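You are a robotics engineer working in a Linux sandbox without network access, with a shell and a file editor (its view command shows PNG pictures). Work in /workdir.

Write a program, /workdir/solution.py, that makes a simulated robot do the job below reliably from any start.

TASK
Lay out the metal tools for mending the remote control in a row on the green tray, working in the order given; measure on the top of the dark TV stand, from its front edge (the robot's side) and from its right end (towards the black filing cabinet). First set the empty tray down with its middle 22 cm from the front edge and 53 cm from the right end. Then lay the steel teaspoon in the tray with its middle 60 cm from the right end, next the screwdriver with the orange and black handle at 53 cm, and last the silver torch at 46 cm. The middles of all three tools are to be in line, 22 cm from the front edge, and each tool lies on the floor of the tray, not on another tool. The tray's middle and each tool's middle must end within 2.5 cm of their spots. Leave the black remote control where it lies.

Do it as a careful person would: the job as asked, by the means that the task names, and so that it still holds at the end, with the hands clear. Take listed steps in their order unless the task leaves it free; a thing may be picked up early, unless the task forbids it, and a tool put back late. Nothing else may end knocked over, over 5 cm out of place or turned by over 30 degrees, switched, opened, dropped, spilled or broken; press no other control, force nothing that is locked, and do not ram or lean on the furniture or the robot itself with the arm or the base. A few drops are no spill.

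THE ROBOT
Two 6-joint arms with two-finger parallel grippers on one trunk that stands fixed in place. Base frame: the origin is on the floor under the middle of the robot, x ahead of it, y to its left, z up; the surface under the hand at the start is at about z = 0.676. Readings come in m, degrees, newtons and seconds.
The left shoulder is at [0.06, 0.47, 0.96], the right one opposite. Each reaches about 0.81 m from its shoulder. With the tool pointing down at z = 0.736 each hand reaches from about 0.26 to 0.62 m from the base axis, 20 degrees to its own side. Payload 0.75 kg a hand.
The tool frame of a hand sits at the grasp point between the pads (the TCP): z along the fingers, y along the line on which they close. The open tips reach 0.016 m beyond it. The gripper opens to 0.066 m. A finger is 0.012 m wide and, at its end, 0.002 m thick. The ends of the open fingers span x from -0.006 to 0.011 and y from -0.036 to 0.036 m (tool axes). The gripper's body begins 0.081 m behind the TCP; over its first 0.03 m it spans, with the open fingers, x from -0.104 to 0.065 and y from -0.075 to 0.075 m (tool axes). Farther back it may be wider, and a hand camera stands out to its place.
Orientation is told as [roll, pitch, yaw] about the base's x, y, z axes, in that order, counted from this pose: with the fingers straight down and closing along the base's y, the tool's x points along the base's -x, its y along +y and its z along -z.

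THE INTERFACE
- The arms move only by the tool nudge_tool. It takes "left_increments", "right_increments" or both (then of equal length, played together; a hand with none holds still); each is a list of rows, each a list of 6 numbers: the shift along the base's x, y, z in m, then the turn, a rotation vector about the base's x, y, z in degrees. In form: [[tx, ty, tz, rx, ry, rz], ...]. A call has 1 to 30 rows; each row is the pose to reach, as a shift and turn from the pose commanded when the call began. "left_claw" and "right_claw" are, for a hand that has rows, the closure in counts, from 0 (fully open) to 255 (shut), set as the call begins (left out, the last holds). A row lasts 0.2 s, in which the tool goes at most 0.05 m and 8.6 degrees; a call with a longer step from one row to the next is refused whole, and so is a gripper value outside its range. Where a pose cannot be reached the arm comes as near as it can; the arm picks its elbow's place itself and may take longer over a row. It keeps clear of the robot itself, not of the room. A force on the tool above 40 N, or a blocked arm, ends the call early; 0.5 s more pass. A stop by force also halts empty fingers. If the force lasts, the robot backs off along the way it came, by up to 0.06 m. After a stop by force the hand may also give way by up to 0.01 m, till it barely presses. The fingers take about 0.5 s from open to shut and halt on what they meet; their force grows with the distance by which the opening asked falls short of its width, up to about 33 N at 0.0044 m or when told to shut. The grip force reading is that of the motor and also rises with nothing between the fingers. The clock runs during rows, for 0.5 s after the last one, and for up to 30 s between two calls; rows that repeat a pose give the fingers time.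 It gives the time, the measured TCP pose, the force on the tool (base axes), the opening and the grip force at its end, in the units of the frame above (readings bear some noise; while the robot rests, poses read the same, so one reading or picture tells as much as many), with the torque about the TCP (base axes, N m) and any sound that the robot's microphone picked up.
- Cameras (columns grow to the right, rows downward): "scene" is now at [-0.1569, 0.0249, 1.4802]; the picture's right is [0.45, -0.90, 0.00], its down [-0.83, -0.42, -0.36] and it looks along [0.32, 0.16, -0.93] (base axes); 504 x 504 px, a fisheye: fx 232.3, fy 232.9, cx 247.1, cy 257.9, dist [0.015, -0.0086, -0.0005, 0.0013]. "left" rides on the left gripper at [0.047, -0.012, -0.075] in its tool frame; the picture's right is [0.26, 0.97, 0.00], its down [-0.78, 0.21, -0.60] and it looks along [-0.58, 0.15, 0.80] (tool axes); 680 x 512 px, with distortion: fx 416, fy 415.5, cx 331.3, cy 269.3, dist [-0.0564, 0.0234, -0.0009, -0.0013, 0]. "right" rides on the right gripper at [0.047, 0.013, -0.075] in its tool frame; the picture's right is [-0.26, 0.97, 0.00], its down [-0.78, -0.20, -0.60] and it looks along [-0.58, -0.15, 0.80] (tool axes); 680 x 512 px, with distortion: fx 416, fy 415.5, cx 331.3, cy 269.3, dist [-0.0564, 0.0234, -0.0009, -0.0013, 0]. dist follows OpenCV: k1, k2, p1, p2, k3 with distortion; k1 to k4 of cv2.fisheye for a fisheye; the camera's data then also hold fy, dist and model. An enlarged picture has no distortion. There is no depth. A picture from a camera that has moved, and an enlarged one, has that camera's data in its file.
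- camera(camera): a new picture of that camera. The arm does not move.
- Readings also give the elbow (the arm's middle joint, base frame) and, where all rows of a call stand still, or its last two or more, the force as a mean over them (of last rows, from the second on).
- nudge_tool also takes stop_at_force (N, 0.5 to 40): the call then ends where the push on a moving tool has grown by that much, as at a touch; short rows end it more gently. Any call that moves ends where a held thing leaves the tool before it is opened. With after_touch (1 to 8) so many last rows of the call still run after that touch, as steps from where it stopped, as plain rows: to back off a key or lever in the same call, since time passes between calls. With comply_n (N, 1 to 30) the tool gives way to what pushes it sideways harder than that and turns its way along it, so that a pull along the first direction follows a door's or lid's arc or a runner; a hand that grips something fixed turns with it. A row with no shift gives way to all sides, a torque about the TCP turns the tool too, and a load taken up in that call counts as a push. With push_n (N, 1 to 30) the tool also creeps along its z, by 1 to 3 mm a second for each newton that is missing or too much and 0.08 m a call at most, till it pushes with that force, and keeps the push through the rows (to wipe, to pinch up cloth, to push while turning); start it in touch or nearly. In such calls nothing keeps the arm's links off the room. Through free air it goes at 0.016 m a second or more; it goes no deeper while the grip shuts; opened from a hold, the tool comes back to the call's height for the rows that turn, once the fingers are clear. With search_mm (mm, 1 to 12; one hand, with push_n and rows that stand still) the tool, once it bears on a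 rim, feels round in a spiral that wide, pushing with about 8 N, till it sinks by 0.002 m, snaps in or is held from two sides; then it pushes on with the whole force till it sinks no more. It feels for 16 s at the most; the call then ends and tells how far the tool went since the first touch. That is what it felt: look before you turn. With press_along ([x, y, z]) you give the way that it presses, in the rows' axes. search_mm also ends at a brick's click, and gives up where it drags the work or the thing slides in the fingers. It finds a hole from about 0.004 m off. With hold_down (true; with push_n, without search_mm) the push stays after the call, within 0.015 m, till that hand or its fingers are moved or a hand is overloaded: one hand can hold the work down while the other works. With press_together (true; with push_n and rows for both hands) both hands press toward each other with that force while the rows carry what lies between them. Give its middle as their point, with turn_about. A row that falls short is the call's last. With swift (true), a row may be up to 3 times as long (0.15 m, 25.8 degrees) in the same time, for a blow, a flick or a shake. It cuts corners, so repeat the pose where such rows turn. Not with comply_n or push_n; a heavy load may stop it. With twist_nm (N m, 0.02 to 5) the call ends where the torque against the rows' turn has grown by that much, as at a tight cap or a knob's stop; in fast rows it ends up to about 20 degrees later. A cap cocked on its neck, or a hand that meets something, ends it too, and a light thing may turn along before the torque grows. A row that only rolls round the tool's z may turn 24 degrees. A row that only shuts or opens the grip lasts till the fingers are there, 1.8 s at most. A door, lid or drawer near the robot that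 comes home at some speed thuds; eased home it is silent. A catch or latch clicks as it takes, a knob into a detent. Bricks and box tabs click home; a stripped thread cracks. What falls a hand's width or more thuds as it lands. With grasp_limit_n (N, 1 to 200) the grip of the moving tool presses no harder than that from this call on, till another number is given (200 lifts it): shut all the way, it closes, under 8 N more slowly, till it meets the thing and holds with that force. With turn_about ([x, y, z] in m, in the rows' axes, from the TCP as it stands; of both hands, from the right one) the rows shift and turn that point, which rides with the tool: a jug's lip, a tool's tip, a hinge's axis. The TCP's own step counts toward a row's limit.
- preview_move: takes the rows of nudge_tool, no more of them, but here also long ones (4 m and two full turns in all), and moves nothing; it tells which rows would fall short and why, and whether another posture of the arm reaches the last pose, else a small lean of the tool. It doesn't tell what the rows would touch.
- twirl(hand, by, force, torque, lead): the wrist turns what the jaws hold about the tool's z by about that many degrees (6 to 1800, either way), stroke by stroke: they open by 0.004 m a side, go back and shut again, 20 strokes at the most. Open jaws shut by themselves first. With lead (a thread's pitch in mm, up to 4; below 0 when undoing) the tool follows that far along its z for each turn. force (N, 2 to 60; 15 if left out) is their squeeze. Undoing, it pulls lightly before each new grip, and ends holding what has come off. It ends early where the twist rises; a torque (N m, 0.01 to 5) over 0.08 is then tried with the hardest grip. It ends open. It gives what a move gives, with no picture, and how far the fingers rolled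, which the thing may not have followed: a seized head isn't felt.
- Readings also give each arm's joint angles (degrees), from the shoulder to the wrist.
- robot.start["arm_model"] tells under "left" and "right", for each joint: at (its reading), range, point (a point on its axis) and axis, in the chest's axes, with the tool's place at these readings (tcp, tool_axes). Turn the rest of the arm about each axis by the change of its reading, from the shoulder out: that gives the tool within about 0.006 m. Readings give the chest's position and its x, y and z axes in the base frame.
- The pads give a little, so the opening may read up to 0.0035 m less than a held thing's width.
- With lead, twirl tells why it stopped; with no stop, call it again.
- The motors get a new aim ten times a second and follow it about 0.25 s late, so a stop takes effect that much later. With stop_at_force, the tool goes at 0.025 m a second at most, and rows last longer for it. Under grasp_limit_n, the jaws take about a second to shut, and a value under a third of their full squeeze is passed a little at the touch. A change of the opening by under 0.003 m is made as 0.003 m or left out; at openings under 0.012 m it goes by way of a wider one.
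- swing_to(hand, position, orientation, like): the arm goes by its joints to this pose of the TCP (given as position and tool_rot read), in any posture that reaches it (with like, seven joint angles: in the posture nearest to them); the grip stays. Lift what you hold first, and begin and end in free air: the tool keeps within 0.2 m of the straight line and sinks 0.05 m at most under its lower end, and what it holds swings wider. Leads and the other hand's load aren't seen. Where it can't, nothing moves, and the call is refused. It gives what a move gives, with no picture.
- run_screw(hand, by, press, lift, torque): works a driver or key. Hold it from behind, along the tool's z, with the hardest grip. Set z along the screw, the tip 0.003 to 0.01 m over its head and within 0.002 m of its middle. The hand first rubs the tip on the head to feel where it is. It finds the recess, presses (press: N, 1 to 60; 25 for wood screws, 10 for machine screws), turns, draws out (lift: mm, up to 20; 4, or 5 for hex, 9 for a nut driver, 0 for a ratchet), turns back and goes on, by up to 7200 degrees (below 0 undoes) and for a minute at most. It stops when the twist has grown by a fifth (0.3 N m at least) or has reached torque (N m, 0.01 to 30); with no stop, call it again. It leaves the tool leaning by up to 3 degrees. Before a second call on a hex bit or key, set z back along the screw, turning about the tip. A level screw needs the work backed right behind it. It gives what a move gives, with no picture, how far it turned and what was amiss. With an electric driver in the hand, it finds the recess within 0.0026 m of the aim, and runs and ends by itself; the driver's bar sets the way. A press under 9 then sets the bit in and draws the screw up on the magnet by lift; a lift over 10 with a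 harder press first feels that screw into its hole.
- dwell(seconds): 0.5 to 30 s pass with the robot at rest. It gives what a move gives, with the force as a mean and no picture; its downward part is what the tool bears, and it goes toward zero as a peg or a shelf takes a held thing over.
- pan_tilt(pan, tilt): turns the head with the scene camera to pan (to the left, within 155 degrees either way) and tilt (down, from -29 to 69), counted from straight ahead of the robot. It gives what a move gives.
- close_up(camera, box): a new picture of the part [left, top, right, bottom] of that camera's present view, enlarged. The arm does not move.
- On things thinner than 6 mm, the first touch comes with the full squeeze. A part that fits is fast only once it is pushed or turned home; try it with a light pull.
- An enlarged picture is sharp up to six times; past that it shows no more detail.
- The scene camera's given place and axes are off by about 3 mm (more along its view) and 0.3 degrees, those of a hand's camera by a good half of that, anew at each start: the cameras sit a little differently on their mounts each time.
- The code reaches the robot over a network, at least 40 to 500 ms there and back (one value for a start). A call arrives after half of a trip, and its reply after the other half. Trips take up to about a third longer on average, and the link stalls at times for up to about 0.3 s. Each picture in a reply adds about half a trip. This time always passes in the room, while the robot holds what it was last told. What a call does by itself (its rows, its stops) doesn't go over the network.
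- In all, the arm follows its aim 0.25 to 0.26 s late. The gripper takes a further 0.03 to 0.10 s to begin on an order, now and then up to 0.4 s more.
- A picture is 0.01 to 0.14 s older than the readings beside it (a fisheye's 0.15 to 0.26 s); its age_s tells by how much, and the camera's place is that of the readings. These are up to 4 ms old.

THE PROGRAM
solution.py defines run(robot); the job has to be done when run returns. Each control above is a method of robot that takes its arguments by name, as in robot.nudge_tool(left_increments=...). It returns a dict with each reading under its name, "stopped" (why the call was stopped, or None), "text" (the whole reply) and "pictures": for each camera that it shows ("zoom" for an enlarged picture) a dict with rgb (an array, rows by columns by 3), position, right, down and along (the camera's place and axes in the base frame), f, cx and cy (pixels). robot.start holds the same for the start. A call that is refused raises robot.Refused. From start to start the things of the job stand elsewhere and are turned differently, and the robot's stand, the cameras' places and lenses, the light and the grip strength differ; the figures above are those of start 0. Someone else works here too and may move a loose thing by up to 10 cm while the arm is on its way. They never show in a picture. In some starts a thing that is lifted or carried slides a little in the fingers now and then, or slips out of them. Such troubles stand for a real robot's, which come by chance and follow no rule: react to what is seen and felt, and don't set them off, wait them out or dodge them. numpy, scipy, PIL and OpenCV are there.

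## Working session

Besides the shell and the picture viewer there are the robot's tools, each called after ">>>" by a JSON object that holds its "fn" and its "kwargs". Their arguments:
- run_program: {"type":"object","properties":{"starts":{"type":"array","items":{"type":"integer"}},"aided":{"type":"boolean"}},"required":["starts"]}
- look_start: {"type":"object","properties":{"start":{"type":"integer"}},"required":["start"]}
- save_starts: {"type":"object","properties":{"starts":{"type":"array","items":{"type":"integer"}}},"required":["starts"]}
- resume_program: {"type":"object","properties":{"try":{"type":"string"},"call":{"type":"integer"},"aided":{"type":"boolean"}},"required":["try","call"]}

Start 0 reads:
t: 0.0
left_position: [0.4234, 0.183, 0.9029]
left_tool_rot: [0.5, 0.6, 0.0]
left_force: [0.1, -0.4, -0.1]
left_torque: [0.04, 0.03, -0.02]
left_opening: 0.0659
left_grip_force: 0.0
left_joint angles: [38.3, 25.7, 0.0, 84.2, 0.0, 71.0, 38.2]
left_elbow: [0.2039, 0.356, 1.2048]
right_position: [0.3966, -0.131, 0.9293]
right_tool_rot: [-0.4, 0.5, 0.1]
right_force: [0.2, -0.1, -0.4]
right_torque: [0.0, 0.02, -0.01]
right_opening: 0.0659
right_grip_force: 0.0
right_joint angles: [45.2, 26.9, 0.0, 76.9, 0.1, 76.9, 45.0]
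right_elbow: [0.193, -0.336, 1.2012]
chest position: [0.0001, 0.0001, 0.9601]
chest axes: [[1.0, 0.0, 0.0], [0.0, 1.0, 0.0], [0.0, 0.0, 1.0]]
head pan, tilt: [26.5, 68.8]
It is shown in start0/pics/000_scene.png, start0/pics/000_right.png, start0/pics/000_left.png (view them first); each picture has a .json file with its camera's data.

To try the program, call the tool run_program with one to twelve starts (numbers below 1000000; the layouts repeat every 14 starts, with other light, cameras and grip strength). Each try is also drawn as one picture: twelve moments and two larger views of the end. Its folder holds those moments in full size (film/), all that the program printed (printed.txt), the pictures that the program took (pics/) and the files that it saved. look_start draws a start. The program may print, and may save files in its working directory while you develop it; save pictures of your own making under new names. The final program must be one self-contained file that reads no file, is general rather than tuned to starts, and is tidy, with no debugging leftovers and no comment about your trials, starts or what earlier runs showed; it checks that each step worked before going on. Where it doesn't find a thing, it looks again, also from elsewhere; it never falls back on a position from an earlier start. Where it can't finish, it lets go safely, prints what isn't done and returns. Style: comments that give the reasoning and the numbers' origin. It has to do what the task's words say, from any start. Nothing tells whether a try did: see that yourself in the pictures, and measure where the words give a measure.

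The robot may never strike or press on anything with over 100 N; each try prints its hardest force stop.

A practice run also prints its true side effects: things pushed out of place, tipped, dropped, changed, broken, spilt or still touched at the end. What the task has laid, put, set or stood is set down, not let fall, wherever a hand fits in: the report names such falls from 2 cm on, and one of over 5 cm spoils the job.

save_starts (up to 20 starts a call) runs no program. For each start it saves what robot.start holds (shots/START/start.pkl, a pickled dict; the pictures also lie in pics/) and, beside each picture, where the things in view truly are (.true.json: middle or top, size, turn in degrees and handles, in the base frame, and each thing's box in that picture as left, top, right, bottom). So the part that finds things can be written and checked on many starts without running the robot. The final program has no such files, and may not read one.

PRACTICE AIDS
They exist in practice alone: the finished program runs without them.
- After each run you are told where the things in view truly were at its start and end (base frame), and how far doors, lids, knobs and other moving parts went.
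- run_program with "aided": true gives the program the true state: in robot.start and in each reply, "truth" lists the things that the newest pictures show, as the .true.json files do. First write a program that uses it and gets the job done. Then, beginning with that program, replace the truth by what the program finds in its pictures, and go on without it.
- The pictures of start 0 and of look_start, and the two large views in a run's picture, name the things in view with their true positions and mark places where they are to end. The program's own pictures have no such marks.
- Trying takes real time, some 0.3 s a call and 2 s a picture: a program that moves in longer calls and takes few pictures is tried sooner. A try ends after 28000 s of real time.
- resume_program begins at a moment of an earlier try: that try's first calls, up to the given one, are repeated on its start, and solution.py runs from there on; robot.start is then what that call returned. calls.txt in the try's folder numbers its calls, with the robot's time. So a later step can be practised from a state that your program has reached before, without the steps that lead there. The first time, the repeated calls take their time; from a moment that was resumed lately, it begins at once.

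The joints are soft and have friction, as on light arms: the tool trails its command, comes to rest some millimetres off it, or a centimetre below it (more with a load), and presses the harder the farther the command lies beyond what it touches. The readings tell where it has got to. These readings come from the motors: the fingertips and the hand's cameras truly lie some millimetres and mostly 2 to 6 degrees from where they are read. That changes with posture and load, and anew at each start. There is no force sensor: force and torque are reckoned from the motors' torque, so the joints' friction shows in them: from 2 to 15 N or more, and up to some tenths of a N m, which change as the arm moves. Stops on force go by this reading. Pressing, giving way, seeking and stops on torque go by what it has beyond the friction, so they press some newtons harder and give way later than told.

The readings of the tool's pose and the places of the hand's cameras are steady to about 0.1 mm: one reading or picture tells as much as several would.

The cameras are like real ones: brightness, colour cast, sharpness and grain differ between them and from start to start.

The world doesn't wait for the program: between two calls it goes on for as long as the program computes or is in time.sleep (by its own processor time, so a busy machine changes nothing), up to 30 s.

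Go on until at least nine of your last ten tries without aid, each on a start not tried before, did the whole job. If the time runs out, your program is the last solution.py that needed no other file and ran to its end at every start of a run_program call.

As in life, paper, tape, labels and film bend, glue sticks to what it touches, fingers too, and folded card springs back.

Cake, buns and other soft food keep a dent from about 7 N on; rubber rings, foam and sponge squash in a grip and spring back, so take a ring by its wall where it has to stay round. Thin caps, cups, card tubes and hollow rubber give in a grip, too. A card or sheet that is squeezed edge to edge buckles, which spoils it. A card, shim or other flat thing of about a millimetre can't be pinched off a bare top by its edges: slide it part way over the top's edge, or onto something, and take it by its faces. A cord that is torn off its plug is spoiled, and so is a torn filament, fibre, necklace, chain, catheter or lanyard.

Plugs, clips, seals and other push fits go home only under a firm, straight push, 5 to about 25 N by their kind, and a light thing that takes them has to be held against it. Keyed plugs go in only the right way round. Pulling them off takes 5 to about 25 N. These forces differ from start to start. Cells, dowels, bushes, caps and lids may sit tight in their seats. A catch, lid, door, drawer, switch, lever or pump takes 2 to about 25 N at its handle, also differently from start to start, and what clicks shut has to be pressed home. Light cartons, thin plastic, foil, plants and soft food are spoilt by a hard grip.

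```bash
cd /workdir; ls -laR . | head -50; cat start0/pics/*.json; nproc; free -g; python3 -V; pip list 2>/dev/null
```

```text
.:
total 16
drwxr-xr-x  4 agent agent 4096 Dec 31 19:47 .
drwxr-xr-x 22 root  root  4096 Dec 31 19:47 ..
drwxr-xr-x  2 agent agent 4096 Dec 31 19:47 pics
drwxr-xr-x  3 agent agent 4096 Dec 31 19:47 start0

./pics:
total 8
drwxr-xr-x 2 agent agent 4096 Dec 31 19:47 .
drwxr-xr-x 4 agent agent 4096 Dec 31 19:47 ..

./start0:
total 12
drwxr-xr-x 3 agent agent 4096 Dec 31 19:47 .
drwxr-xr-x 4 agent agent 4096 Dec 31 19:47 ..
drwxr-xr-x 2 agent agent 4096 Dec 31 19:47 pics

./start0/pics:
total 1276
drwxr-xr-x 2 agent agent   4096 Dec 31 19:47 .
drwxr-xr-x 3 agent agent   4096 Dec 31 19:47 ..
-rw-r--r-- 1 agent agent    278 Jan  1  1970 000_left.json
-rw-r--r-- 1 agent agent 448394 Jan  1  1970 000_left.png
-rw-r--r-- 1 agent agent    280 Jan  1  1970 000_right.json
-rw-r--r-- 1 agent agent 462823 Jan  1  1970 000_right.png
-rw-r--r-- 1 agent agent    274 Jan  1  1970 000_scene.json
-rw-r--r-- 1 agent agent 369726 Jan  1  1970 000_scene.png
{"position": [0.3772, 0.1689, 0.9785], "right": [-0.2567, 0.9665, 0.0102], "down": [0.7823, 0.2015, 0.5893], "along": [0.5675, 0.1592, -0.8078], "f": 416.0, "cx": 331.3, "cy": 269.3, "fy": 415.5, "dist": [-0.0564, 0.0234, -0.0009, -0.0013, 0], "model": "radial", "age_s": 0.027}{"position": [0.3501, -0.1178, 1.0044], "right": [0.2526, 0.9675, -0.0107], "down": [0.782, -0.1976, 0.5911], "along": [0.5698, -0.1577, -0.8066], "f": 416.0, "cx": 331.3, "cy": 269.3, "fy": 415.5, "dist": [-0.0564, 0.0234, -0.0009, -0.0013, 0], "model": "radial", "age_s": 0.042}{"position": [-0.1569, 0.0249, 1.4802], "right": [0.4459, -0.8951, 0.0], "down": [-0.8342, -0.4156, -0.3624], "along": [0.3243, 0.1616, -0.932], "f": 232.3, "cx": 247.1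, "cy": 257.9, "fy": 232.9, "dist": [0.015, -0.0086, -0.0005, 0.0013], "model": "fisheye", "age_s": 0.218}2
               total        used        free      shared  buff/cache   available
Mem:               3           0           3           0           0           3
Swap:              0           0           0
Python 3.13.15
```

View /workdir/start0/pics/000_scene.png

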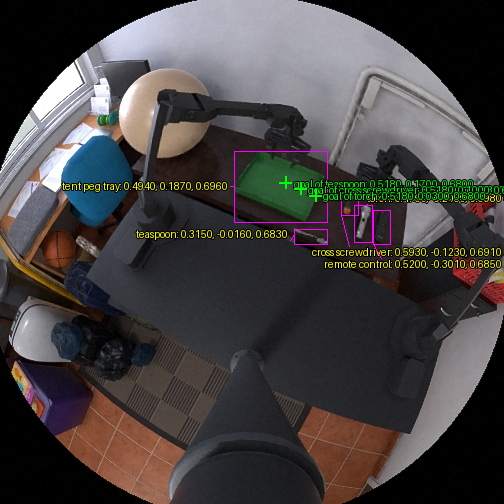

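View /workdir/start0/pics/000_right.png

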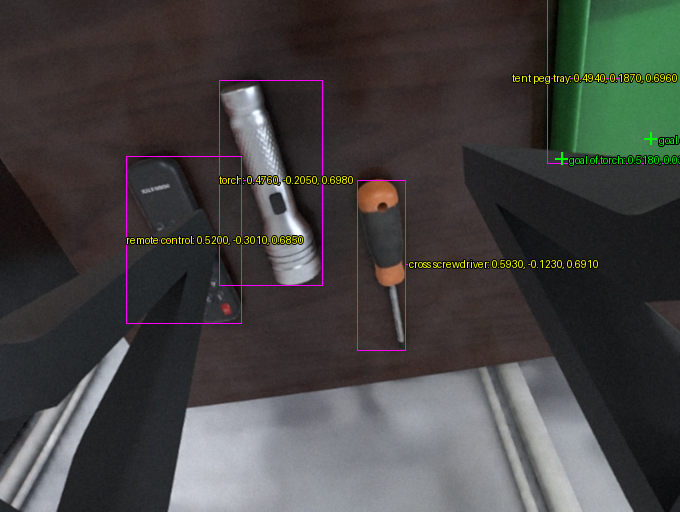

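View /workdir/start0/pics/000_left.png

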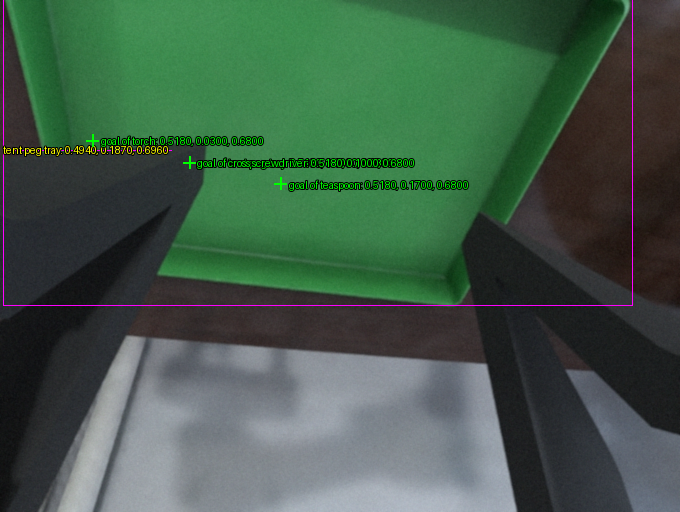

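>>> {"fn": "save_starts", "kwargs": {"starts": [0,1,2,3,4,5,6,7,8,9,10,11,12,13,14,15,16,17,18,19]}}

```text
shots/0: start.pkl, pics/000_scene.true.json, pics/000_right.true.json, pics/000_left.true.json
shots/1: start.pkl, pics/000_scene.true.json, pics/000_right.true.json, pics/000_left.true.json
shots/2: start.pkl, pics/000_scene.true.json, pics/000_right.true.json, pics/000_left.true.json
shots/3: start.pkl, pics/000_scene.true.json, pics/000_right.true.json, pics/000_left.true.json
shots/4: start.pkl, pics/000_scene.true.json, pics/000_right.true.json, pics/000_left.true.json
shots/5: start.pkl, pics/000_scene.true.json, pics/000_right.true.json, pics/000_left.true.json
shots/6: start.pkl, pics/000_scene.true.json, pics/000_right.true.json, pics/000_left.true.json
shots/7: start.pkl, pics/000_scene.true.json, pics/000_right.true.json, pics/000_left.true.json
shots/8: start.pkl, pics/000_scene.true.json, pics/000_right.true.json, pics/000_left.true.json
shots/9: start.pkl, pics/000_scene.true.json, pics/000_right.true.json, pics/000_left.true.json
shots/10: start.pkl, pics/000_scene.true.json, pics/000_right.true.json, pics/000_left.true.json
shots/11: start.pkl, pics/000_scene.true.json, pics/000_right.true.json, pics/000_left.true.json
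shots/12: start.pkl, pics/000_scene.true.json, pics/000_right.true.json, pics/000_left.true.json
shots/13: start.pkl, pics/000_scene.true.json, pics/000_right.true.json, pics/000_left.true.json
shots/14: start.pkl, pics/000_scene.true.json, pics/000_right.true.json, pics/000_left.true.json
shots/15: start.pkl, pics/000_scene.true.json, pics/000_right.true.json, pics/000_left.true.json
shots/16: start.pkl, pics/000_scene.true.json, pics/000_right.true.json, pics/000_left.true.json
shots/17: start.pkl, pics/000_scene.true.json, pics/000_right.true.json, pics/000_left.true.json
shots/18: start.pkl, pics/000_scene.true.json, pics/000_right.true.json, pics/000_left.true.json
shots/19: start.pkl, pics/000_scene.true.json, pics/000_right.true.json, pics/000_left.true.json
```

>>> {"fn": "look_start", "kwargs": {"start": 1}}

```text
t: 0.0
left_position: [0.4138, 0.0516, 0.891]
left_tool_rot: [0.7, 0.5, -0.1]
left_force: [-0.8, 1.6, -0.1]
left_torque: [-0.03, -0.05, 0.01]
left_opening: 0.0659
left_grip_force: 0.1
left_joint angles: [49.8, 44.8, 0.0, 52.9, 0.0, 83.2, 49.7]
left_elbow: [0.224, 0.2761, 1.1312]
right_position: [0.3725, -0.2525, 0.914]
right_tool_rot: [-0.3, 0.5, 0.0]
right_force: [0.5, -0.6, -0.2]
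right_torque: [-0.01, -0.03, -0.02]
right_opening: 0.0659
right_grip_force: 0.1
right_joint angles: [34.8, 10.4, 0.0, 105.4, 0.1, 64.8, 34.7]
right_elbow: [0.153, -0.4061, 1.2439]
chest position: [-0.0002, -0.0001, 0.96]
chest axes: [[1.0, -0.0002, 0.0], [0.0002, 1.0, 0.0], [0.0, 0.0, 1.0]]
head pan, tilt: [-8.7, 66.5]
pictures: runs/002_start1/pics/000_scene.png, runs/002_start1/pics/000_right.png, runs/002_start1/pics/000_left.png
```

```bash
cd /workdir; cat shots/0/pics/000_scene.true.json; echo; python3 -c "
import pickle,numpy as np
d=pickle.load(open('shots/0/start.pkl','rb'))
for k,v in d.items():
    if k=='pictures':
        for c,p in v.items(): print(c,{a:(b if a!='rgb' else b.shape) for a,b in p.items()})
    else: print(k,repr(v))
import scipy,cv2,PIL;print(scipy.__version__,cv2.__version__,PIL.__version__,np.__version__)
"; python3 -c "import matplotlib"; python3 -c "import torch"; python3 -c "import sklearn"; which gcc g++ cc
```

```text
{"time_s": 0.0, "things": [{"name": "tent peg tray", "centre": [0.494, 0.187, 0.696], "size": [0.25, 0.33, 0.04], "yaw": 0.0, "tilt": 0, "foot_top_z": [0.676, 0.716], "box": [234, 151, 327, 222]}, {"name": "tv stand top", "top": [0.523, 0.079, 0.676], "size": [0.94, 0.4], "yaw": -90.0}, {"name": "teaspoon", "centre": [0.315, -0.016, 0.683], "size": [0.14, 0.029, 0.014], "yaw": -90.0, "tilt": 0, "foot_top_z": [0.676, 0.69], "handles": [[0.315, 0.003, 0.683]], "box": [294, 229, 327, 244]}, {"name": "cross screwdriver", "centre": [0.593, -0.123, 0.691], "size": [0.204, 0.034, 0.031], "yaw": 0.0, "tilt": 0, "foot_top_z": [0.676, 0.707], "handles": [[0.537, -0.123, 0.691]], "box": [341, 182, 358, 215]}, {"name": "torch", "centre": [0.476, -0.205, 0.698], "size": [0.167, 0.044, 0.044], "yaw": 0.0, "tilt": 0, "foot_top_z": [0.676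, 0.72], "handles": [[0.453, -0.206, 0.694]], "box": [354, 205, 372, 242]}, {"name": "remote control", "centre": [0.52, -0.301, 0.685], "size": [0.046, 0.175, 0.017], "yaw": -90.0, "tilt": 0, "foot_top_z": [0.676, 0.693], "box": [373, 210, 390, 244]}]}
stopped None
text 't: 0.0\nleft_position: [0.4234, 0.183, 0.9029]\nleft_tool_rot: [0.5, 0.6, 0.0]\nleft_force: [0.1, -0.4, -0.1]\nleft_torque: [0.04, 0.03, -0.02]\nleft_opening: 0.0659\nleft_grip_force: 0.0\nleft_joint angles: [38.3, 25.7, 0.0, 84.2, 0.0, 71.0, 38.2]\nleft_elbow: [0.2039, 0.356, 1.2048]\nright_position: [0.3966, -0.131, 0.9293]\nright_tool_rot: [-0.4, 0.5, 0.1]\nright_force: [0.2, -0.1, -0.4]\nright_torque: [0.0, 0.02, -0.01]\nright_opening: 0.0659\nright_grip_force: 0.0\nright_joint angles: [45.2, 26.9, 0.0, 76.9, 0.1, 76.9, 45.0]\nright_elbow: [0.193, -0.336, 1.2012]\nchest position: [0.0001, 0.0001, 0.9601]\nchest axes: [[1.0, 0.0, 0.0], [0.0, 1.0, 0.0], [0.0, 0.0, 1.0]]\nhead pan, tilt: [26.5, 68.8]'
t 0.0
left_position [0.4234, 0.183, 0.9029]
left_tool_rot [0.5, 0.6, 0.0]
left_force [0.1, -0.4, -0.1]
left_torque [0.04, 0.03, -0.02]
left_opening 0.0659
left_grip_force 0.0
left_joint angles [38.3, 25.7, 0.0, 84.2, 0.0, 71.0, 38.2]
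left_elbow [0.2039, 0.356, 1.2048]
right_position [0.3966, -0.131, 0.9293]
right_tool_rot [-0.4, 0.5, 0.1]
right_force [0.2, -0.1, -0.4]
right_torque [0.0, 0.02, -0.01]
right_opening 0.0659
right_grip_force 0.0
right_joint angles [45.2, 26.9, 0.0, 76.9, 0.1, 76.9, 45.0]
right_elbow [0.193, -0.336, 1.2012]
chest position [0.0001, 0.0001, 0.9601]
chest axes [[1.0, 0.0, 0.0], [0.0, 1.0, 0.0], [0.0, 0.0, 1.0]]
head pan, tilt [26.5, 68.8]
scene {'position': array([-0.1569,  0.0249,  1.4802]), 'right': array([ 0.4459, -0.8951,  0.    ]), 'down': array([-0.8342, -0.4156, -0.3624]), 'along': array([ 0.3243,  0.1616, -0.932 ]), 'f': 232.3, 'cx': 247.1, 'cy': 257.9, 'fy': 232.9, 'dist': array([ 0.015 , -0.0086, -0.0005,  0.0013]), 'model': 'fisheye', 'age_s': 0.218, 'rgb': (504, 504, 3)}
right {'position': array([ 0.3501, -0.1178,  1.0044]), 'right': array([ 0.2526,  0.9675, -0.0107]), 'down': array([ 0.782 , -0.1976,  0.5911]), 'along': array([ 0.5698, -0.1577, -0.8066]), 'f': 416.0, 'cx': 331.3, 'cy': 269.3, 'fy': 415.5, 'dist': array([-0.0564,  0.0234, -0.0009, -0.0013,  0.    ]), 'model': 'radial', 'age_s': 0.042, 'rgb': (512, 680, 3)}
left {'position': array([0.3772, 0.1689, 0.9785]), 'right': array([-0.2567,  0.9665,  0.0102]), 'down': array([0.7823, 0.2015, 0.5893]), 'along': array([ 0.5675,  0.1592, -0.8078]), 'f': 416.0, 'cx': 331.3, 'cy': 269.3, 'fy': 415.5, 'dist': array([-0.0564,  0.0234, -0.0009, -0.0013,  0.    ]), 'model': 'radial', 'age_s': 0.027, 'rgb': (512, 680, 3)}
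arm_model {'left': {'at': [38.28, 25.66, 0.0, 84.18, 0.02, 70.96, 38.21], 'range': [[-175.0, 175.0], [-104.0, 70.0], [0.0, 0.0], [2.0, 178.0], [-175.0, 175.0], [-105.0, 126.0], [-175.0, 175.0]], 'point': [[0.06, 0.47, -0.048], [0.06, 0.47, 0.0], [0.06, 0.47, 0.0], [0.2041, 0.3563, 0.2446], [0.3518, 0.2397, 0.1768], [0.4257, 0.1815, 0.1428], [0.4245, 0.1824, 0.0381]], 'axis': [[0.0, 0.0, -1.0], [0.6194, 0.785, 0.0], [0.0, 0.0, 0.0], [0.6194, 0.785, 0.0], [-0.7385, 0.5827, 0.3394], [0.6193, 0.7851, -0.0003], [0.0111, -0.0083, 0.9999]], 'slides': [False, False, False, False, False, False, False], 'tcp': [0.4235, 0.1831, -0.0569], 'tool_axes': [[-0.9999, 0.0002, 0.0103], [0.0003, 1.0, 0.0083], [-0.0103, 0.0083, -0.9999]]}, 'right': {'at': [45.21, 26.91, 0.0, 76.9, 0.05, 76.87, 45.01], 'range': [[-175.0, 175.0], [-104.0, 70.0], [0.0, 0.0], [2.0, 178.0], [-175.0, 175.0], [-105.0, 126.0], [-175.0, 175.0]], 'point': [[0.06, -0.47, -0.0481], [0.06, -0.47, 0.0], [0.06, -0.47, 0.0], [0.1931, -0.336, 0.2406], [0.3299, -0.1981, 0.1928], [0.3983, -0.1292, 0.1689], [0.3974, -0.13, 0.0642]], 'axis': [[0.0, 0.0, 1.0], [-0.7097, 0.7045, 0.0], [0.0, 0.0, 0.0], [-0.7097, 0.7045, 0.0], [0.6841, 0.6892, -0.2387], [-0.7095, 0.7047, 0.0009], [-0.009, -0.0078, -0.9999]], 'slides': [False, False, False, False, False, False, False], 'tcp': [0.3966, -0.1308, -0.0308], 'tool_axes': [[-1.0, -0.0025, 0.0082], [-0.0025, 1.0, -0.0078], [-0.0082, -0.0078, -0.9999]]}}
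1.16.1 4.12.0 12.3.0 2.3.5Traceback (most recent call last):
  File "<string>", line 1, in <module>
    import matplotlib
ModuleNotFoundError: No module named 'matplotlib'
Traceback (most recent call last):
  File "<string>", line 1, in <module>
    import torch
ModuleNotFoundError: No module named 'torch'
Traceback (most recent call last):
  File "<string>", line 1, in <module>
    import sklearn
ModuleNotFoundError: No module named 'sklearn'
which: no gcc in (/usr/local/sbin:/usr/local/bin:/usr/sbin:/usr/bin:/sbin:/bin)
which: no g++ in (/usr/local/sbin:/usr/local/bin:/usr/sbin:/usr/bin:/sbin:/bin)
which: no cc in (/usr/local/sbin:/usr/local/bin:/usr/sbin:/usr/bin:/sbin:/bin)
```

View /workdir/runs/002_start1/pics/000_scene.png

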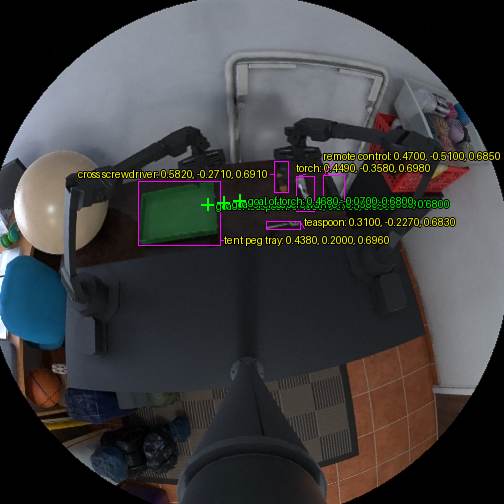

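```bash
cd /workdir; python3 -c "
import json,pickle
for s in range(20):
    T={}
    for c in ['scene','left','right']:
        for t in json.load(open(f'shots/{s}/pics/000_{c}.true.json'))['things']: T.setdefault(t['name'],t)
    d=pickle.load(open(f'shots/{s}/start.pkl','rb'))
    print('---',s,d['left_position'],d['right_position'],d['head pan, tilt'],d['pictures']['scene']['position'],d['pictures']['scene']['f'],d['pictures']['left']['f'])
    for n,t in T.items(): print('  ',n,t.get('centre',t.get('top')),t['size'],t['yaw'],t.get('handles'))
"
```

```text
--- 0 [0.4234, 0.183, 0.9029] [0.3966, -0.131, 0.9293] [26.5, 68.8] [-0.1569  0.0249  1.4802] 232.3 416.0
   tent peg tray [0.494, 0.187, 0.696] [0.25, 0.33, 0.04] 0.0 None
   tv stand top [0.523, 0.079, 0.676] [0.94, 0.4] -90.0 None
   teaspoon [0.315, -0.016, 0.683] [0.14, 0.029, 0.014] -90.0 [[0.315, 0.003, 0.683]]
   cross screwdriver [0.593, -0.123, 0.691] [0.204, 0.034, 0.031] 0.0 [[0.537, -0.123, 0.691]]
   torch [0.476, -0.205, 0.698] [0.167, 0.044, 0.044] 0.0 [[0.453, -0.206, 0.694]]
   remote control [0.52, -0.301, 0.685] [0.046, 0.175, 0.017] -90.0 None
--- 1 [0.4138, 0.0516, 0.891] [0.3725, -0.2525, 0.914] [-8.7, 66.5] [-0.1489 -0.0088  1.4824] 232.3 416.0
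   tent peg tray [0.438, 0.2, 0.696] [0.25, 0.33, 0.04] 0.0 None
   tv stand top [0.473, -0.021, 0.676] [0.94, 0.4] -90.0 None
   teaspoon [0.31, -0.227, 0.683] [0.14, 0.029, 0.014] -90.0 [[0.31, -0.208, 0.683]]
   cross screwdriver [0.582, -0.271, 0.691] [0.204, 0.034, 0.031] 0.0 [[0.525, -0.271, 0.691]]
   torch [0.449, -0.358, 0.698] [0.167, 0.044, 0.044] 0.0 [[0.426, -0.359, 0.694]]
   remote control [0.47, -0.51, 0.685] [0.046, 0.175, 0.017] -90.0 None
--- 2 [0.3918, 0.147, 0.9797] [0.4747, -0.2326, 0.9244] [19.2, 57.0] [-0.141  0.023  1.493] 232.3 416.0
   tent peg tray [0.41, 0.28, 0.696] [0.25, 0.33, 0.04] 0.0 None
   tv stand top [0.423, 0.029, 0.676] [0.94, 0.4] -90.0 None
   teaspoon [0.296, -0.074, 0.683] [0.14, 0.029, 0.014] -90.0 [[0.296, -0.055, 0.683]]
   cross screwdriver [0.551, -0.157, 0.691] [0.204, 0.034, 0.031] 0.0 [[0.494, -0.157, 0.691]]
   torch [0.368, -0.248, 0.698] [0.167, 0.044, 0.044] 0.0 [[0.345, -0.249, 0.694]]
   remote control [0.42, -0.348, 0.685] [0.046, 0.175, 0.017] -90.0 None
--- 3 [0.4056, 0.0994, 0.9379] [0.4513, -0.3944, 0.9268] [12.7, 37.1] [-0.1223  0.0191  1.5206] 232.3 416.0
   tent peg tray [0.56, 0.136, 0.696] [0.25, 0.33, 0.04] 0.0 None
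   tv stand top [0.523, -0.021, 0.676] [0.94, 0.4] -90.0 None
   teaspoon [0.336, -0.27, 0.683] [0.14, 0.029, 0.014] -90.0 [[0.336, -0.251, 0.683]]
   cross screwdriver [0.524, -0.31, 0.691] [0.204, 0.034, 0.031] 0.0 [[0.468, -0.31, 0.691]]
   torch [0.531, -0.376, 0.698] [0.167, 0.044, 0.044] 0.0 [[0.508, -0.377, 0.694]]
   remote control [0.482, -0.44, 0.685] [0.046, 0.175, 0.017] -90.0 None
--- 4 [0.3315, 0.1241, 0.9879] [0.3689, -0.1957, 0.9816] [-14.2, 68.8] [-0.1528 -0.0137  1.4802] 232.3 416.0
   tent peg tray [0.457, 0.28, 0.696] [0.25, 0.33, 0.04] 0.0 None
   tv stand top [0.473, -0.021, 0.676] [0.94, 0.4] -90.0 None
   teaspoon [0.345, -0.154, 0.683] [0.14, 0.029, 0.014] -90.0 [[0.345, -0.135, 0.683]]
   cross screwdriver [0.608, -0.193, 0.691] [0.204, 0.034, 0.031] 0.0 [[0.551, -0.193, 0.691]]
   torch [0.498, -0.325, 0.698] [0.167, 0.044, 0.044] 0.0 [[0.475, -0.326, 0.694]]
   remote control [0.515, -0.44, 0.685] [0.046, 0.175, 0.017] -90.0 None
--- 5 [0.4166, 0.0301, 0.9217] [0.4507, -0.3261, 0.967] [-20.6, 39.8] [-0.1273 -0.03    1.5166] 232.3 416.0
   tent peg tray [0.386, 0.122, 0.696] [0.25, 0.33, 0.04] 0.0 None
   tv stand top [0.423, -0.021, 0.676] [0.94, 0.4] -90.0 None
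   teaspoon [0.274, -0.218, 0.683] [0.14, 0.029, 0.014] -90.0 [[0.274, -0.199, 0.683]]
   cross screwdriver [0.424, -0.229, 0.691] [0.204, 0.034, 0.031] 0.0 [[0.368, -0.229, 0.691]]
   torch [0.392, -0.37, 0.698] [0.167, 0.044, 0.044] 0.0 [[0.369, -0.371, 0.694]]
   remote control [0.42, -0.495, 0.685] [0.046, 0.175, 0.017] -90.0 None
--- 6 [0.3882, 0.1559, 0.9837] [0.3881, -0.1552, 0.9781] [16.1, 68.8] [-0.1533  0.0156  1.4802] 232.3 416.0
   tent peg tray [0.486, 0.299, 0.696] [0.25, 0.33, 0.04] 0.0 None
   tv stand top [0.523, 0.029, 0.676] [0.94, 0.4] -90.0 None
   teaspoon [0.398, -0.197, 0.683] [0.14, 0.029, 0.014] -90.0 [[0.398, -0.178, 0.683]]
   cross screwdriver [0.666, -0.148, 0.691] [0.204, 0.034, 0.031] 0.0 [[0.609, -0.148, 0.691]]
   torch [0.576, -0.242, 0.698] [0.167, 0.044, 0.044] 0.0 [[0.553, -0.243, 0.694]]
   remote control [0.52, -0.365, 0.685] [0.046, 0.175, 0.017] -90.0 None
--- 7 [0.3937, 0.1403, 0.9197] [0.3792, -0.1761, 0.9615] [-17.0, 55.9] [-0.1389 -0.0208  1.4945] 232.3 416.0
   tent peg tray [0.386, 0.149, 0.696] [0.25, 0.33, 0.04] 0.0 None
   tv stand top [0.423, 0.029, 0.676] [0.94, 0.4] -90.0 None
   teaspoon [0.297, -0.138, 0.683] [0.14, 0.029, 0.014] -90.0 [[0.297, -0.119, 0.683]]
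   cross screwdriver [0.498, -0.15, 0.691] [0.204, 0.034, 0.031] 0.0 [[0.441, -0.15, 0.691]]
   torch [0.469, -0.253, 0.698] [0.167, 0.044, 0.044] 0.0 [[0.446, -0.254, 0.694]]
   remote control [0.42, -0.334, 0.685] [0.046, 0.175, 0.017] -90.0 None
--- 8 [0.4053, 0.1001, 0.9274] [0.4448, -0.2979, 0.9186] [22.4, 68.8] [-0.1552  0.0212  1.4802] 232.3 416.0
   tent peg tray [0.504, 0.263, 0.696] [0.25, 0.33, 0.04] 0.0 None
   tv stand top [0.523, -0.021, 0.676] [0.94, 0.4] -90.0 None
   teaspoon [0.313, -0.19, 0.683] [0.14, 0.029, 0.014] -90.0 [[0.313, -0.171, 0.683]]
   cross screwdriver [0.57, -0.233, 0.691] [0.204, 0.034, 0.031] 0.0 [[0.514, -0.233, 0.691]]
   torch [0.578, -0.3, 0.698] [0.167, 0.044, 0.044] 0.0 [[0.555, -0.301, 0.694]]
   remote control [0.551, -0.44, 0.685] [0.046, 0.175, 0.017] -90.0 None
--- 9 [0.4013, 0.1176, 0.9419] [0.4456, -0.3355, 0.9353] [19.1, 57.2] [-0.1411  0.0228  1.4928] 232.3 416.0
   tent peg tray [0.434, 0.173, 0.696] [0.25, 0.33, 0.04] 0.0 None
   tv stand top [0.473, 0.029, 0.676] [0.94, 0.4] -90.0 None
   teaspoon [0.361, -0.281, 0.683] [0.14, 0.029, 0.014] -90.0 [[0.361, -0.262, 0.683]]
   cross screwdriver [0.54, -0.195, 0.691] [0.204, 0.034, 0.031] 0.0 [[0.484, -0.195, 0.691]]
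   torch [0.586, -0.346, 0.698] [0.167, 0.044, 0.044] 0.0 [[0.563, -0.347, 0.694]]
   remote control [0.47, -0.462, 0.685] [0.046, 0.175, 0.017] -90.0 None
--- 10 [0.3385, 0.1036, 0.9848] [0.3674, -0.2002, 0.9928] [-13.0, 45.2] [-0.1279 -0.0182  1.5088] 232.3 416.0
   tent peg tray [0.486, 0.169, 0.696] [0.25, 0.33, 0.04] 0.0 None
   tv stand top [0.523, 0.079, 0.676] [0.94, 0.4] -90.0 None
   teaspoon [0.36, -0.238, 0.683] [0.14, 0.029, 0.014] -90.0 [[0.36, -0.219, 0.683]]
   cross screwdriver [0.595, -0.104, 0.691] [0.204, 0.034, 0.031] 0.0 [[0.538, -0.104, 0.691]]
   torch [0.504, -0.276, 0.698] [0.167, 0.044, 0.044] 0.0 [[0.481, -0.277, 0.694]]
   remote control [0.556, -0.34, 0.685] [0.046, 0.175, 0.017] -90.0 None
--- 11 [0.3394, 0.102, 0.9887] [0.4668, -0.3424, 0.9996] [-0.9, 36.8] [-1.200e-01 -1.300e-03  1.521e+00] 232.3 416.0
   tent peg tray [0.392, 0.264, 0.696] [0.25, 0.33, 0.04] 0.0 None
   tv stand top [0.423, -0.021, 0.676] [0.94, 0.4] -90.0 None
   teaspoon [0.295, -0.104, 0.683] [0.14, 0.029, 0.014] -90.0 [[0.295, -0.085, 0.683]]
   cross screwdriver [0.538, -0.201, 0.691] [0.204, 0.034, 0.031] 0.0 [[0.481, -0.201, 0.691]]
   torch [0.443, -0.323, 0.698] [0.167, 0.044, 0.044] 0.0 [[0.42, -0.324, 0.694]]
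   remote control [0.42, -0.388, 0.685] [0.046, 0.175, 0.017] -90.0 None
--- 12 [0.4088, 0.085, 0.9008] [0.3645, -0.2045, 0.9529] [-11.7, 59.3] [-0.141  -0.0137  1.4904] 232.3 416.0
   tent peg tray [0.546, 0.215, 0.696] [0.25, 0.33, 0.04] 0.0 None
   tv stand top [0.523, -0.021, 0.676] [0.94, 0.4] -90.0 None
   teaspoon [0.331, -0.195, 0.683] [0.14, 0.029, 0.014] -90.0 [[0.331, -0.176, 0.683]]
   cross screwdriver [0.575, -0.253, 0.691] [0.204, 0.034, 0.031] 0.0 [[0.518, -0.253, 0.691]]
   torch [0.568, -0.304, 0.698] [0.167, 0.044, 0.044] 0.0 [[0.545, -0.305, 0.694]]
   remote control [0.52, -0.395, 0.685] [0.046, 0.175, 0.017] -90.0 None
--- 13 [0.4013, 0.1145, 0.8974] [0.4243, -0.2286, 0.9552] [11.7, 62.5] [-0.1446  0.0129  1.4867] 232.3 416.0
   tent peg tray [0.489, 0.204, 0.696] [0.25, 0.33, 0.04] 0.0 None
   tv stand top [0.523, -0.021, 0.676] [0.94, 0.4] -90.0 None
   teaspoon [0.347, -0.132, 0.683] [0.14, 0.029, 0.014] -90.0 [[0.347, -0.113, 0.683]]
   cross screwdriver [0.637, -0.216, 0.691] [0.204, 0.034, 0.031] 0.0 [[0.581, -0.216, 0.691]]
   torch [0.591, -0.304, 0.698] [0.167, 0.044, 0.044] 0.0 [[0.568, -0.305, 0.694]]
   remote control [0.482, -0.44, 0.685] [0.046, 0.175, 0.017] -90.0 None
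--- 14 [0.382, 0.1696, 0.9753] [0.4014, -0.1159, 0.9692] [-0.1, 39.2] [-1.2140e-01 -2.0000e-04  1.5176e+00] 232.3 416.0
   tent peg tray [0.494, 0.187, 0.696] [0.25, 0.33, 0.04] 0.0 None
   tv stand top [0.523, 0.079, 0.676] [0.94, 0.4] -90.0 None
   teaspoon [0.315, -0.016, 0.683] [0.14, 0.029, 0.014] -90.0 [[0.315, 0.003, 0.683]]
   cross screwdriver [0.593, -0.123, 0.691] [0.204, 0.034, 0.031] 0.0 [[0.537, -0.123, 0.691]]
   torch [0.476, -0.205, 0.698] [0.167, 0.044, 0.044] 0.0 [[0.453, -0.206, 0.694]]
   remote control [0.52, -0.301, 0.685] [0.046, 0.175, 0.017] -90.0 None
--- 15 [0.2828, 0.0631, 0.9575] [0.3811, -0.2289, 0.9648] [9.1, 68.8] [-0.1518  0.0088  1.4802] 232.3 416.0
   tent peg tray [0.438, 0.2, 0.696] [0.25, 0.33, 0.04] 0.0 None
   tv stand top [0.473, -0.021, 0.676] [0.94, 0.4] -90.0 None
   teaspoon [0.31, -0.227, 0.683] [0.14, 0.029, 0.014] -90.0 [[0.31, -0.208, 0.683]]
   cross screwdriver [0.582, -0.271, 0.691] [0.204, 0.034, 0.031] 0.0 [[0.526, -0.271, 0.691]]
   torch [0.449, -0.358, 0.698] [0.167, 0.044, 0.044] 0.0 [[0.426, -0.359, 0.694]]
   remote control [0.47, -0.51, 0.685] [0.046, 0.175, 0.017] -90.0 None
--- 16 [0.3311, 0.1268, 0.9915] [0.3772, -0.1804, 0.9609] [14.5, 41.4] [-0.1257  0.0212  1.5143] 232.3 416.0
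   tent peg tray [0.41, 0.28, 0.696] [0.25, 0.33, 0.04] 0.0 None
   tv stand top [0.423, 0.029, 0.676] [0.94, 0.4] -90.0 None
   teaspoon [0.296, -0.074, 0.683] [0.14, 0.029, 0.014] -90.0 [[0.296, -0.055, 0.683]]
   cross screwdriver [0.551, -0.157, 0.691] [0.204, 0.034, 0.031] 0.0 [[0.494, -0.157, 0.691]]
   torch [0.368, -0.248, 0.698] [0.167, 0.044, 0.044] 0.0 [[0.345, -0.249, 0.694]]
   remote control [0.42, -0.348, 0.685] [0.046, 0.175, 0.017] -90.0 None
--- 17 [0.3475, 0.0649, 0.9842] [0.4078, -0.3468, 0.911] [7.5, 38.5] [-0.1218  0.0112  1.5185] 232.3 416.0
   tent peg tray [0.56, 0.136, 0.696] [0.25, 0.33, 0.04] 0.0 None
   tv stand top [0.523, -0.021, 0.676] [0.94, 0.4] -90.0 None
   teaspoon [0.336, -0.27, 0.683] [0.14, 0.029, 0.014] -90.0 [[0.336, -0.251, 0.683]]
   cross screwdriver [0.524, -0.31, 0.691] [0.204, 0.034, 0.031] 0.0 [[0.468, -0.31, 0.691]]
   torch [0.531, -0.376, 0.698] [0.167, 0.044, 0.044] 0.0 [[0.508, -0.377, 0.694]]
   remote control [0.482, -0.44, 0.685] [0.046, 0.175, 0.017] -90.0 None
--- 18 [0.4061, 0.0978, 0.9199] [0.4574, -0.3174, 0.9338] [-25.3, 64.9] [-0.1521 -0.026   1.4841] 232.3 416.0
   tent peg tray [0.457, 0.28, 0.696] [0.25, 0.33, 0.04] 0.0 None
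   tv stand top [0.473, -0.021, 0.676] [0.94, 0.4] -90.0 None
   teaspoon [0.345, -0.154, 0.683] [0.14, 0.029, 0.014] -90.0 [[0.345, -0.135, 0.683]]
   cross screwdriver [0.608, -0.193, 0.691] [0.204, 0.034, 0.031] 0.0 [[0.551, -0.193, 0.691]]
   torch [0.498, -0.325, 0.698] [0.167, 0.044, 0.044] 0.0 [[0.475, -0.326, 0.694]]
   remote control [0.515, -0.44, 0.685] [0.046, 0.175, 0.017] -90.0 None
--- 19 [0.2839, 0.058, 0.955] [0.4158, -0.3667, 0.9895] [13.8, 54.2] [-0.1362  0.0174  1.4967] 232.3 416.0
   tent peg tray [0.386, 0.122, 0.696] [0.25, 0.33, 0.04] 0.0 None
   tv stand top [0.423, -0.021, 0.676] [0.94, 0.4] -90.0 None
   teaspoon [0.274, -0.218, 0.683] [0.14, 0.029, 0.014] -90.0 [[0.274, -0.199, 0.683]]
   cross screwdriver [0.424, -0.229, 0.691] [0.204, 0.034, 0.031] 0.0 [[0.368, -0.229, 0.691]]
   torch [0.392, -0.37, 0.698] [0.167, 0.044, 0.044] 0.0 [[0.369, -0.371, 0.694]]
   remote control [0.42, -0.495, 0.685] [0.046, 0.175, 0.017] -90.0 None
```

```bash
cd /workdir; mkdir -p tmp; python3 -c "
from PIL import Image
ims=[Image.open(f'shots/{s}/pics/000_scene.png') for s in range(20)]
for k in range(2):
    M=Image.new('RGB',(504*4,504*2))
    for i in range(8):
        M.paste(ims[k*8+i],((i%4)*504,(i//4)*504))
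    M.save(f'tmp/m{k}.png')
"
```

```text
(no output)
```

View /workdir/tmp/m0.png

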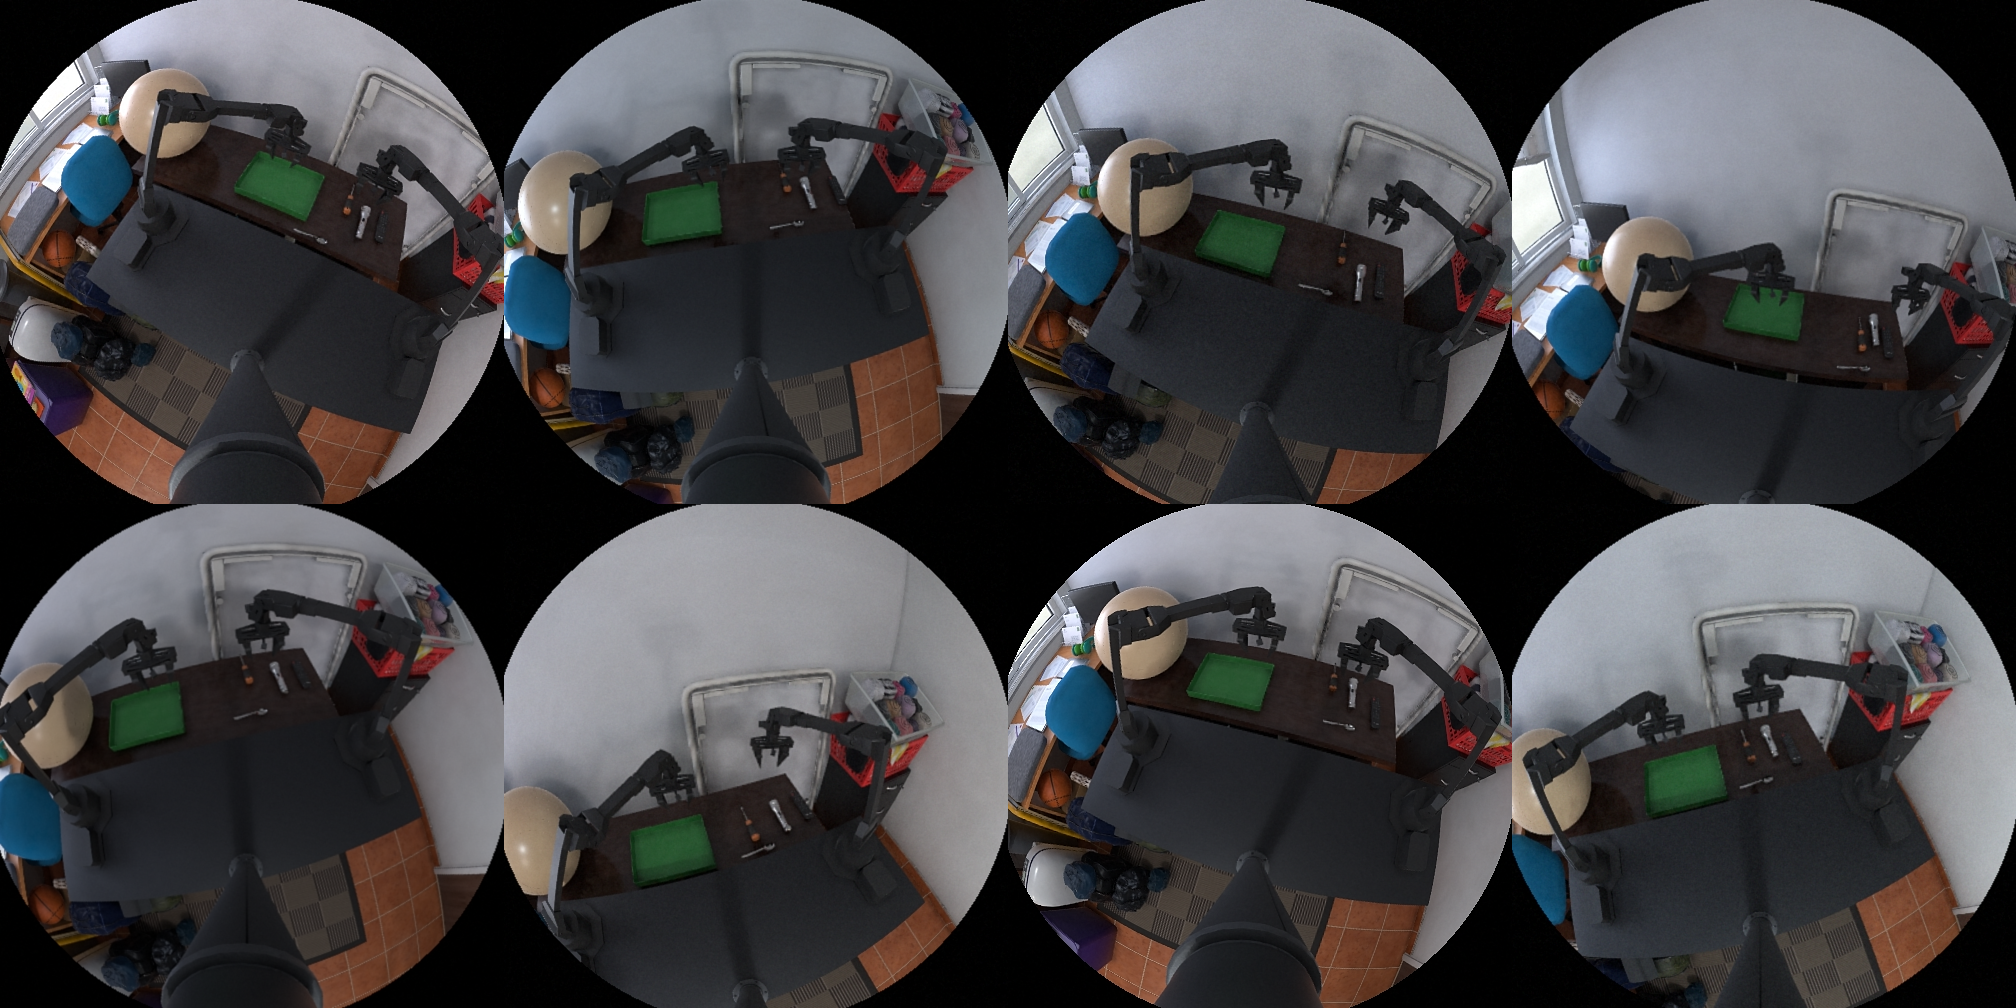

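```bash
cd /workdir; cat > solution.py <<'EOF'
import numpy as np, pickle, time
def run(robot):
    log=[]
    def show(tag,r):
        print('==',tag, [k for k in r if k not in('text',)][:3], 'pics',list(r.get('pictures',{}).keys()))
        print(r['text'])
        log.append((tag,r))
    r=robot.pan_tilt(pan=0,tilt=50); show('pan',r)
    r=robot.camera(camera='scene'); show('cam',r)
    r=robot.close_up(camera='scene',box=[130,150,380,330]); show('zoom',r)
    print({k:(v if k!='rgb' else v.shape) for k,v in r['pictures']['zoom'].items()})
    r=robot.close_up(camera='scene',box=[270,190,370,290]); show('zoom',r)
    print({k:(v if k!='rgb' else v.shape) for k,v in r['pictures']['zoom'].items()})
    r=robot.close_up(camera='scene',box=[150,190,250,290]); show('zoom',r)
    r=robot.nudge_tool(right_increments=[[0,0,0.02,0,0,0]]); show('nudge',r)
    r=robot.close_up(camera='right',box=[0,0,680,512]); show('zoom',r)
    print({k:(v if k!='rgb' else v.shape) for k,v in r['pictures']['zoom'].items()})
    r=robot.preview_move(right_increments=[[0.05,0.3,-0.2,0,0,0]]); print(r)
    r=robot.preview_move(right_increments=[[-0.2,0.1,-0.22,0,0,90]]); print(r)
    r=robot.dwell(seconds=0.5); show('dwell',r)
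    pickle.dump(log,open('log.pkl','wb'))
EOF
```

```text
(no output)
```

>>> {"fn": "run_program", "kwargs": {"starts": [2], "aided": true}}

```text
start 2: the program ran to its end; ended at 4 s after 10 calls; force stops 0; side effects: none; picture: runs/003_start2/film.png
truly, at the start (base frame, m): tent peg tray middle [0.41, 0.28, 0.696], turned 0.0 degrees; tv stand top top [0.423, 0.029, 0.676], turned -90.0 degrees; teaspoon middle [0.296, -0.074, 0.683], turned -90.0 degrees; cross screwdriver middle [0.551, -0.157, 0.691], turned 0.0 degrees; torch middle [0.368, -0.248, 0.698], turned 0.0 degrees; remote control middle [0.42, -0.348, 0.685], turned -90.0 degrees
truly, at the end (base frame, m): tent peg tray middle [0.41, 0.28, 0.696], turned 0.0 degrees; tv stand top top [0.423, 0.029, 0.676], turned -90.0 degrees; teaspoon middle [0.296, -0.074, 0.683], turned -90.0 degrees; cross screwdriver middle [0.551, -0.157, 0.691], turned 0.0 degrees; torch middle [0.368, -0.248, 0.698], turned 0.0 degrees; remote control middle [0.42, -0.348, 0.685], turned -90.0 degrees
.074, 0.683], 'size': [0.14, 0.029, 0.014], 'yaw': -90.0, 'tilt': 0, 'foot_top_z': [0.676, 0.69], 'handles': [[0.296, -0.055, 0.683]]}, {'name': 'cross screwdriver', 'centre': [0.551, -0.157, 0.691], 'size': [0.204, 0.034, 0.031], 'yaw': 0.0, 'tilt': 0, 'foot_top_z': [0.676, 0.707], 'handles': [[0.494, -0.157, 0.691]]}, {'name': 'torch', 'centre': [0.368, -0.248, 0.698], 'size': [0.167, 0.044, 0.044], 'yaw': 0.0, 'tilt': 0, 'foot_top_z': [0.676, 0.72], 'handles': [[0.345, -0.249, 0.694]]}, {'name': 'remote control', 'centre': [0.42, -0.348, 0.685], 'size': [0.046, 0.175, 0.017], 'yaw': -90.0, 'tilt': 0, 'foot_top_z': [0.676, 0.693]}], 'pictures': {}}
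{'stopped': None, 'text': 'every row is in reach', 'every row is in reach': '', 'truth': [{'name': 'tent peg tray', 'centre': [0.41, 0.28, 0.696], 'size': [0.25, 0.33, 0.04], 'yaw': 0.0, 'tilt': 0, 'foot_top_z': [0.676, 0.716]}, {'name': 'tv stand top', 'top': [0.423, 0.029, 0.676], 'size': [0.94, 0.4], 'yaw': -90.0}, {'name': 'teaspoon', 'centre': [0.296, -0.074, 0.683], 'size': [0.14, 0.029, 0.014], 'yaw': -90.0, 'tilt': 0, 'foot_top_z': [0.676, 0.69], 'handles': [[0.296, -0.055, 0.683]]}, {'name': 'cross screwdriver', 'centre': [0.551, -0.157, 0.691], 'size': [0.204, 0.034, 0.031], 'yaw': 0.0, 'tilt': 0, 'foot_top_z': [0.676, 0.707], 'handles': [[0.494, -0.157, 0.691]]}, {'name': 'torch', 'centre': [0.368, -0.248, 0.698], 'size': [0.167, 0.044, 0.044], 'yaw': 0.0, 'tilt': 0, 'foot_top_z': [0.676, 0.72], 'handles': [[0.345, -0.249, 0.694]]}, {'name': 'remote control', 'centre': [0.42, -0.348, 0.685], 'size': [0.046, 0.175, 0.017], 'yaw': -90.0, 'tilt': 0, 'foot_top_z': [0.676, 0.693]}], 'pictures': {}}
== dwell ['stopped', 't', 'left_position'] pics []
t: 3.9
left_position: [0.3915, 0.1473, 0.9798]
left_tool_rot: [0.6, 0.6, -0.1]
left_force: [-0.1, -0.4, 0.4]
left_mean force: [0.28, -0.49, 0.46]
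left_torque: [0.01, 0.11, -0.02]
left_opening: 0.0659
left_grip_force: 0.0
left_joint angles: [44.2, 22.0, 0.0, 74.9, 0.0, 83.9, 44.1]
left_elbow: [0.18, 0.3529, 1.2162]
right_position: [0.4736, -0.2332, 0.9349]
right_tool_rot: [-1.0, 1.7, 0.0]
right_force: [-2.6, -2.2, -6.4]
right_mean force: [-3.73, -1.3, -6.55]
right_torque: [0.12, -0.25, 0.01]
right_opening: 0.0659
right_grip_force: 0.1
right_joint angles: [29.8, 27.3, 0.0, 75.2, 0.0, 79.5, 29.7]
right_elbow: [0.225, -0.375, 1.199]
chest position: [-0.0001, -0.0001, 0.96]
chest axes: [[1.0, 0.0, 0.0], [0.0, 1.0, 0.0], [0.0, 0.0, 1.0]]
head pan, tilt: [0.0, 50.0]
```

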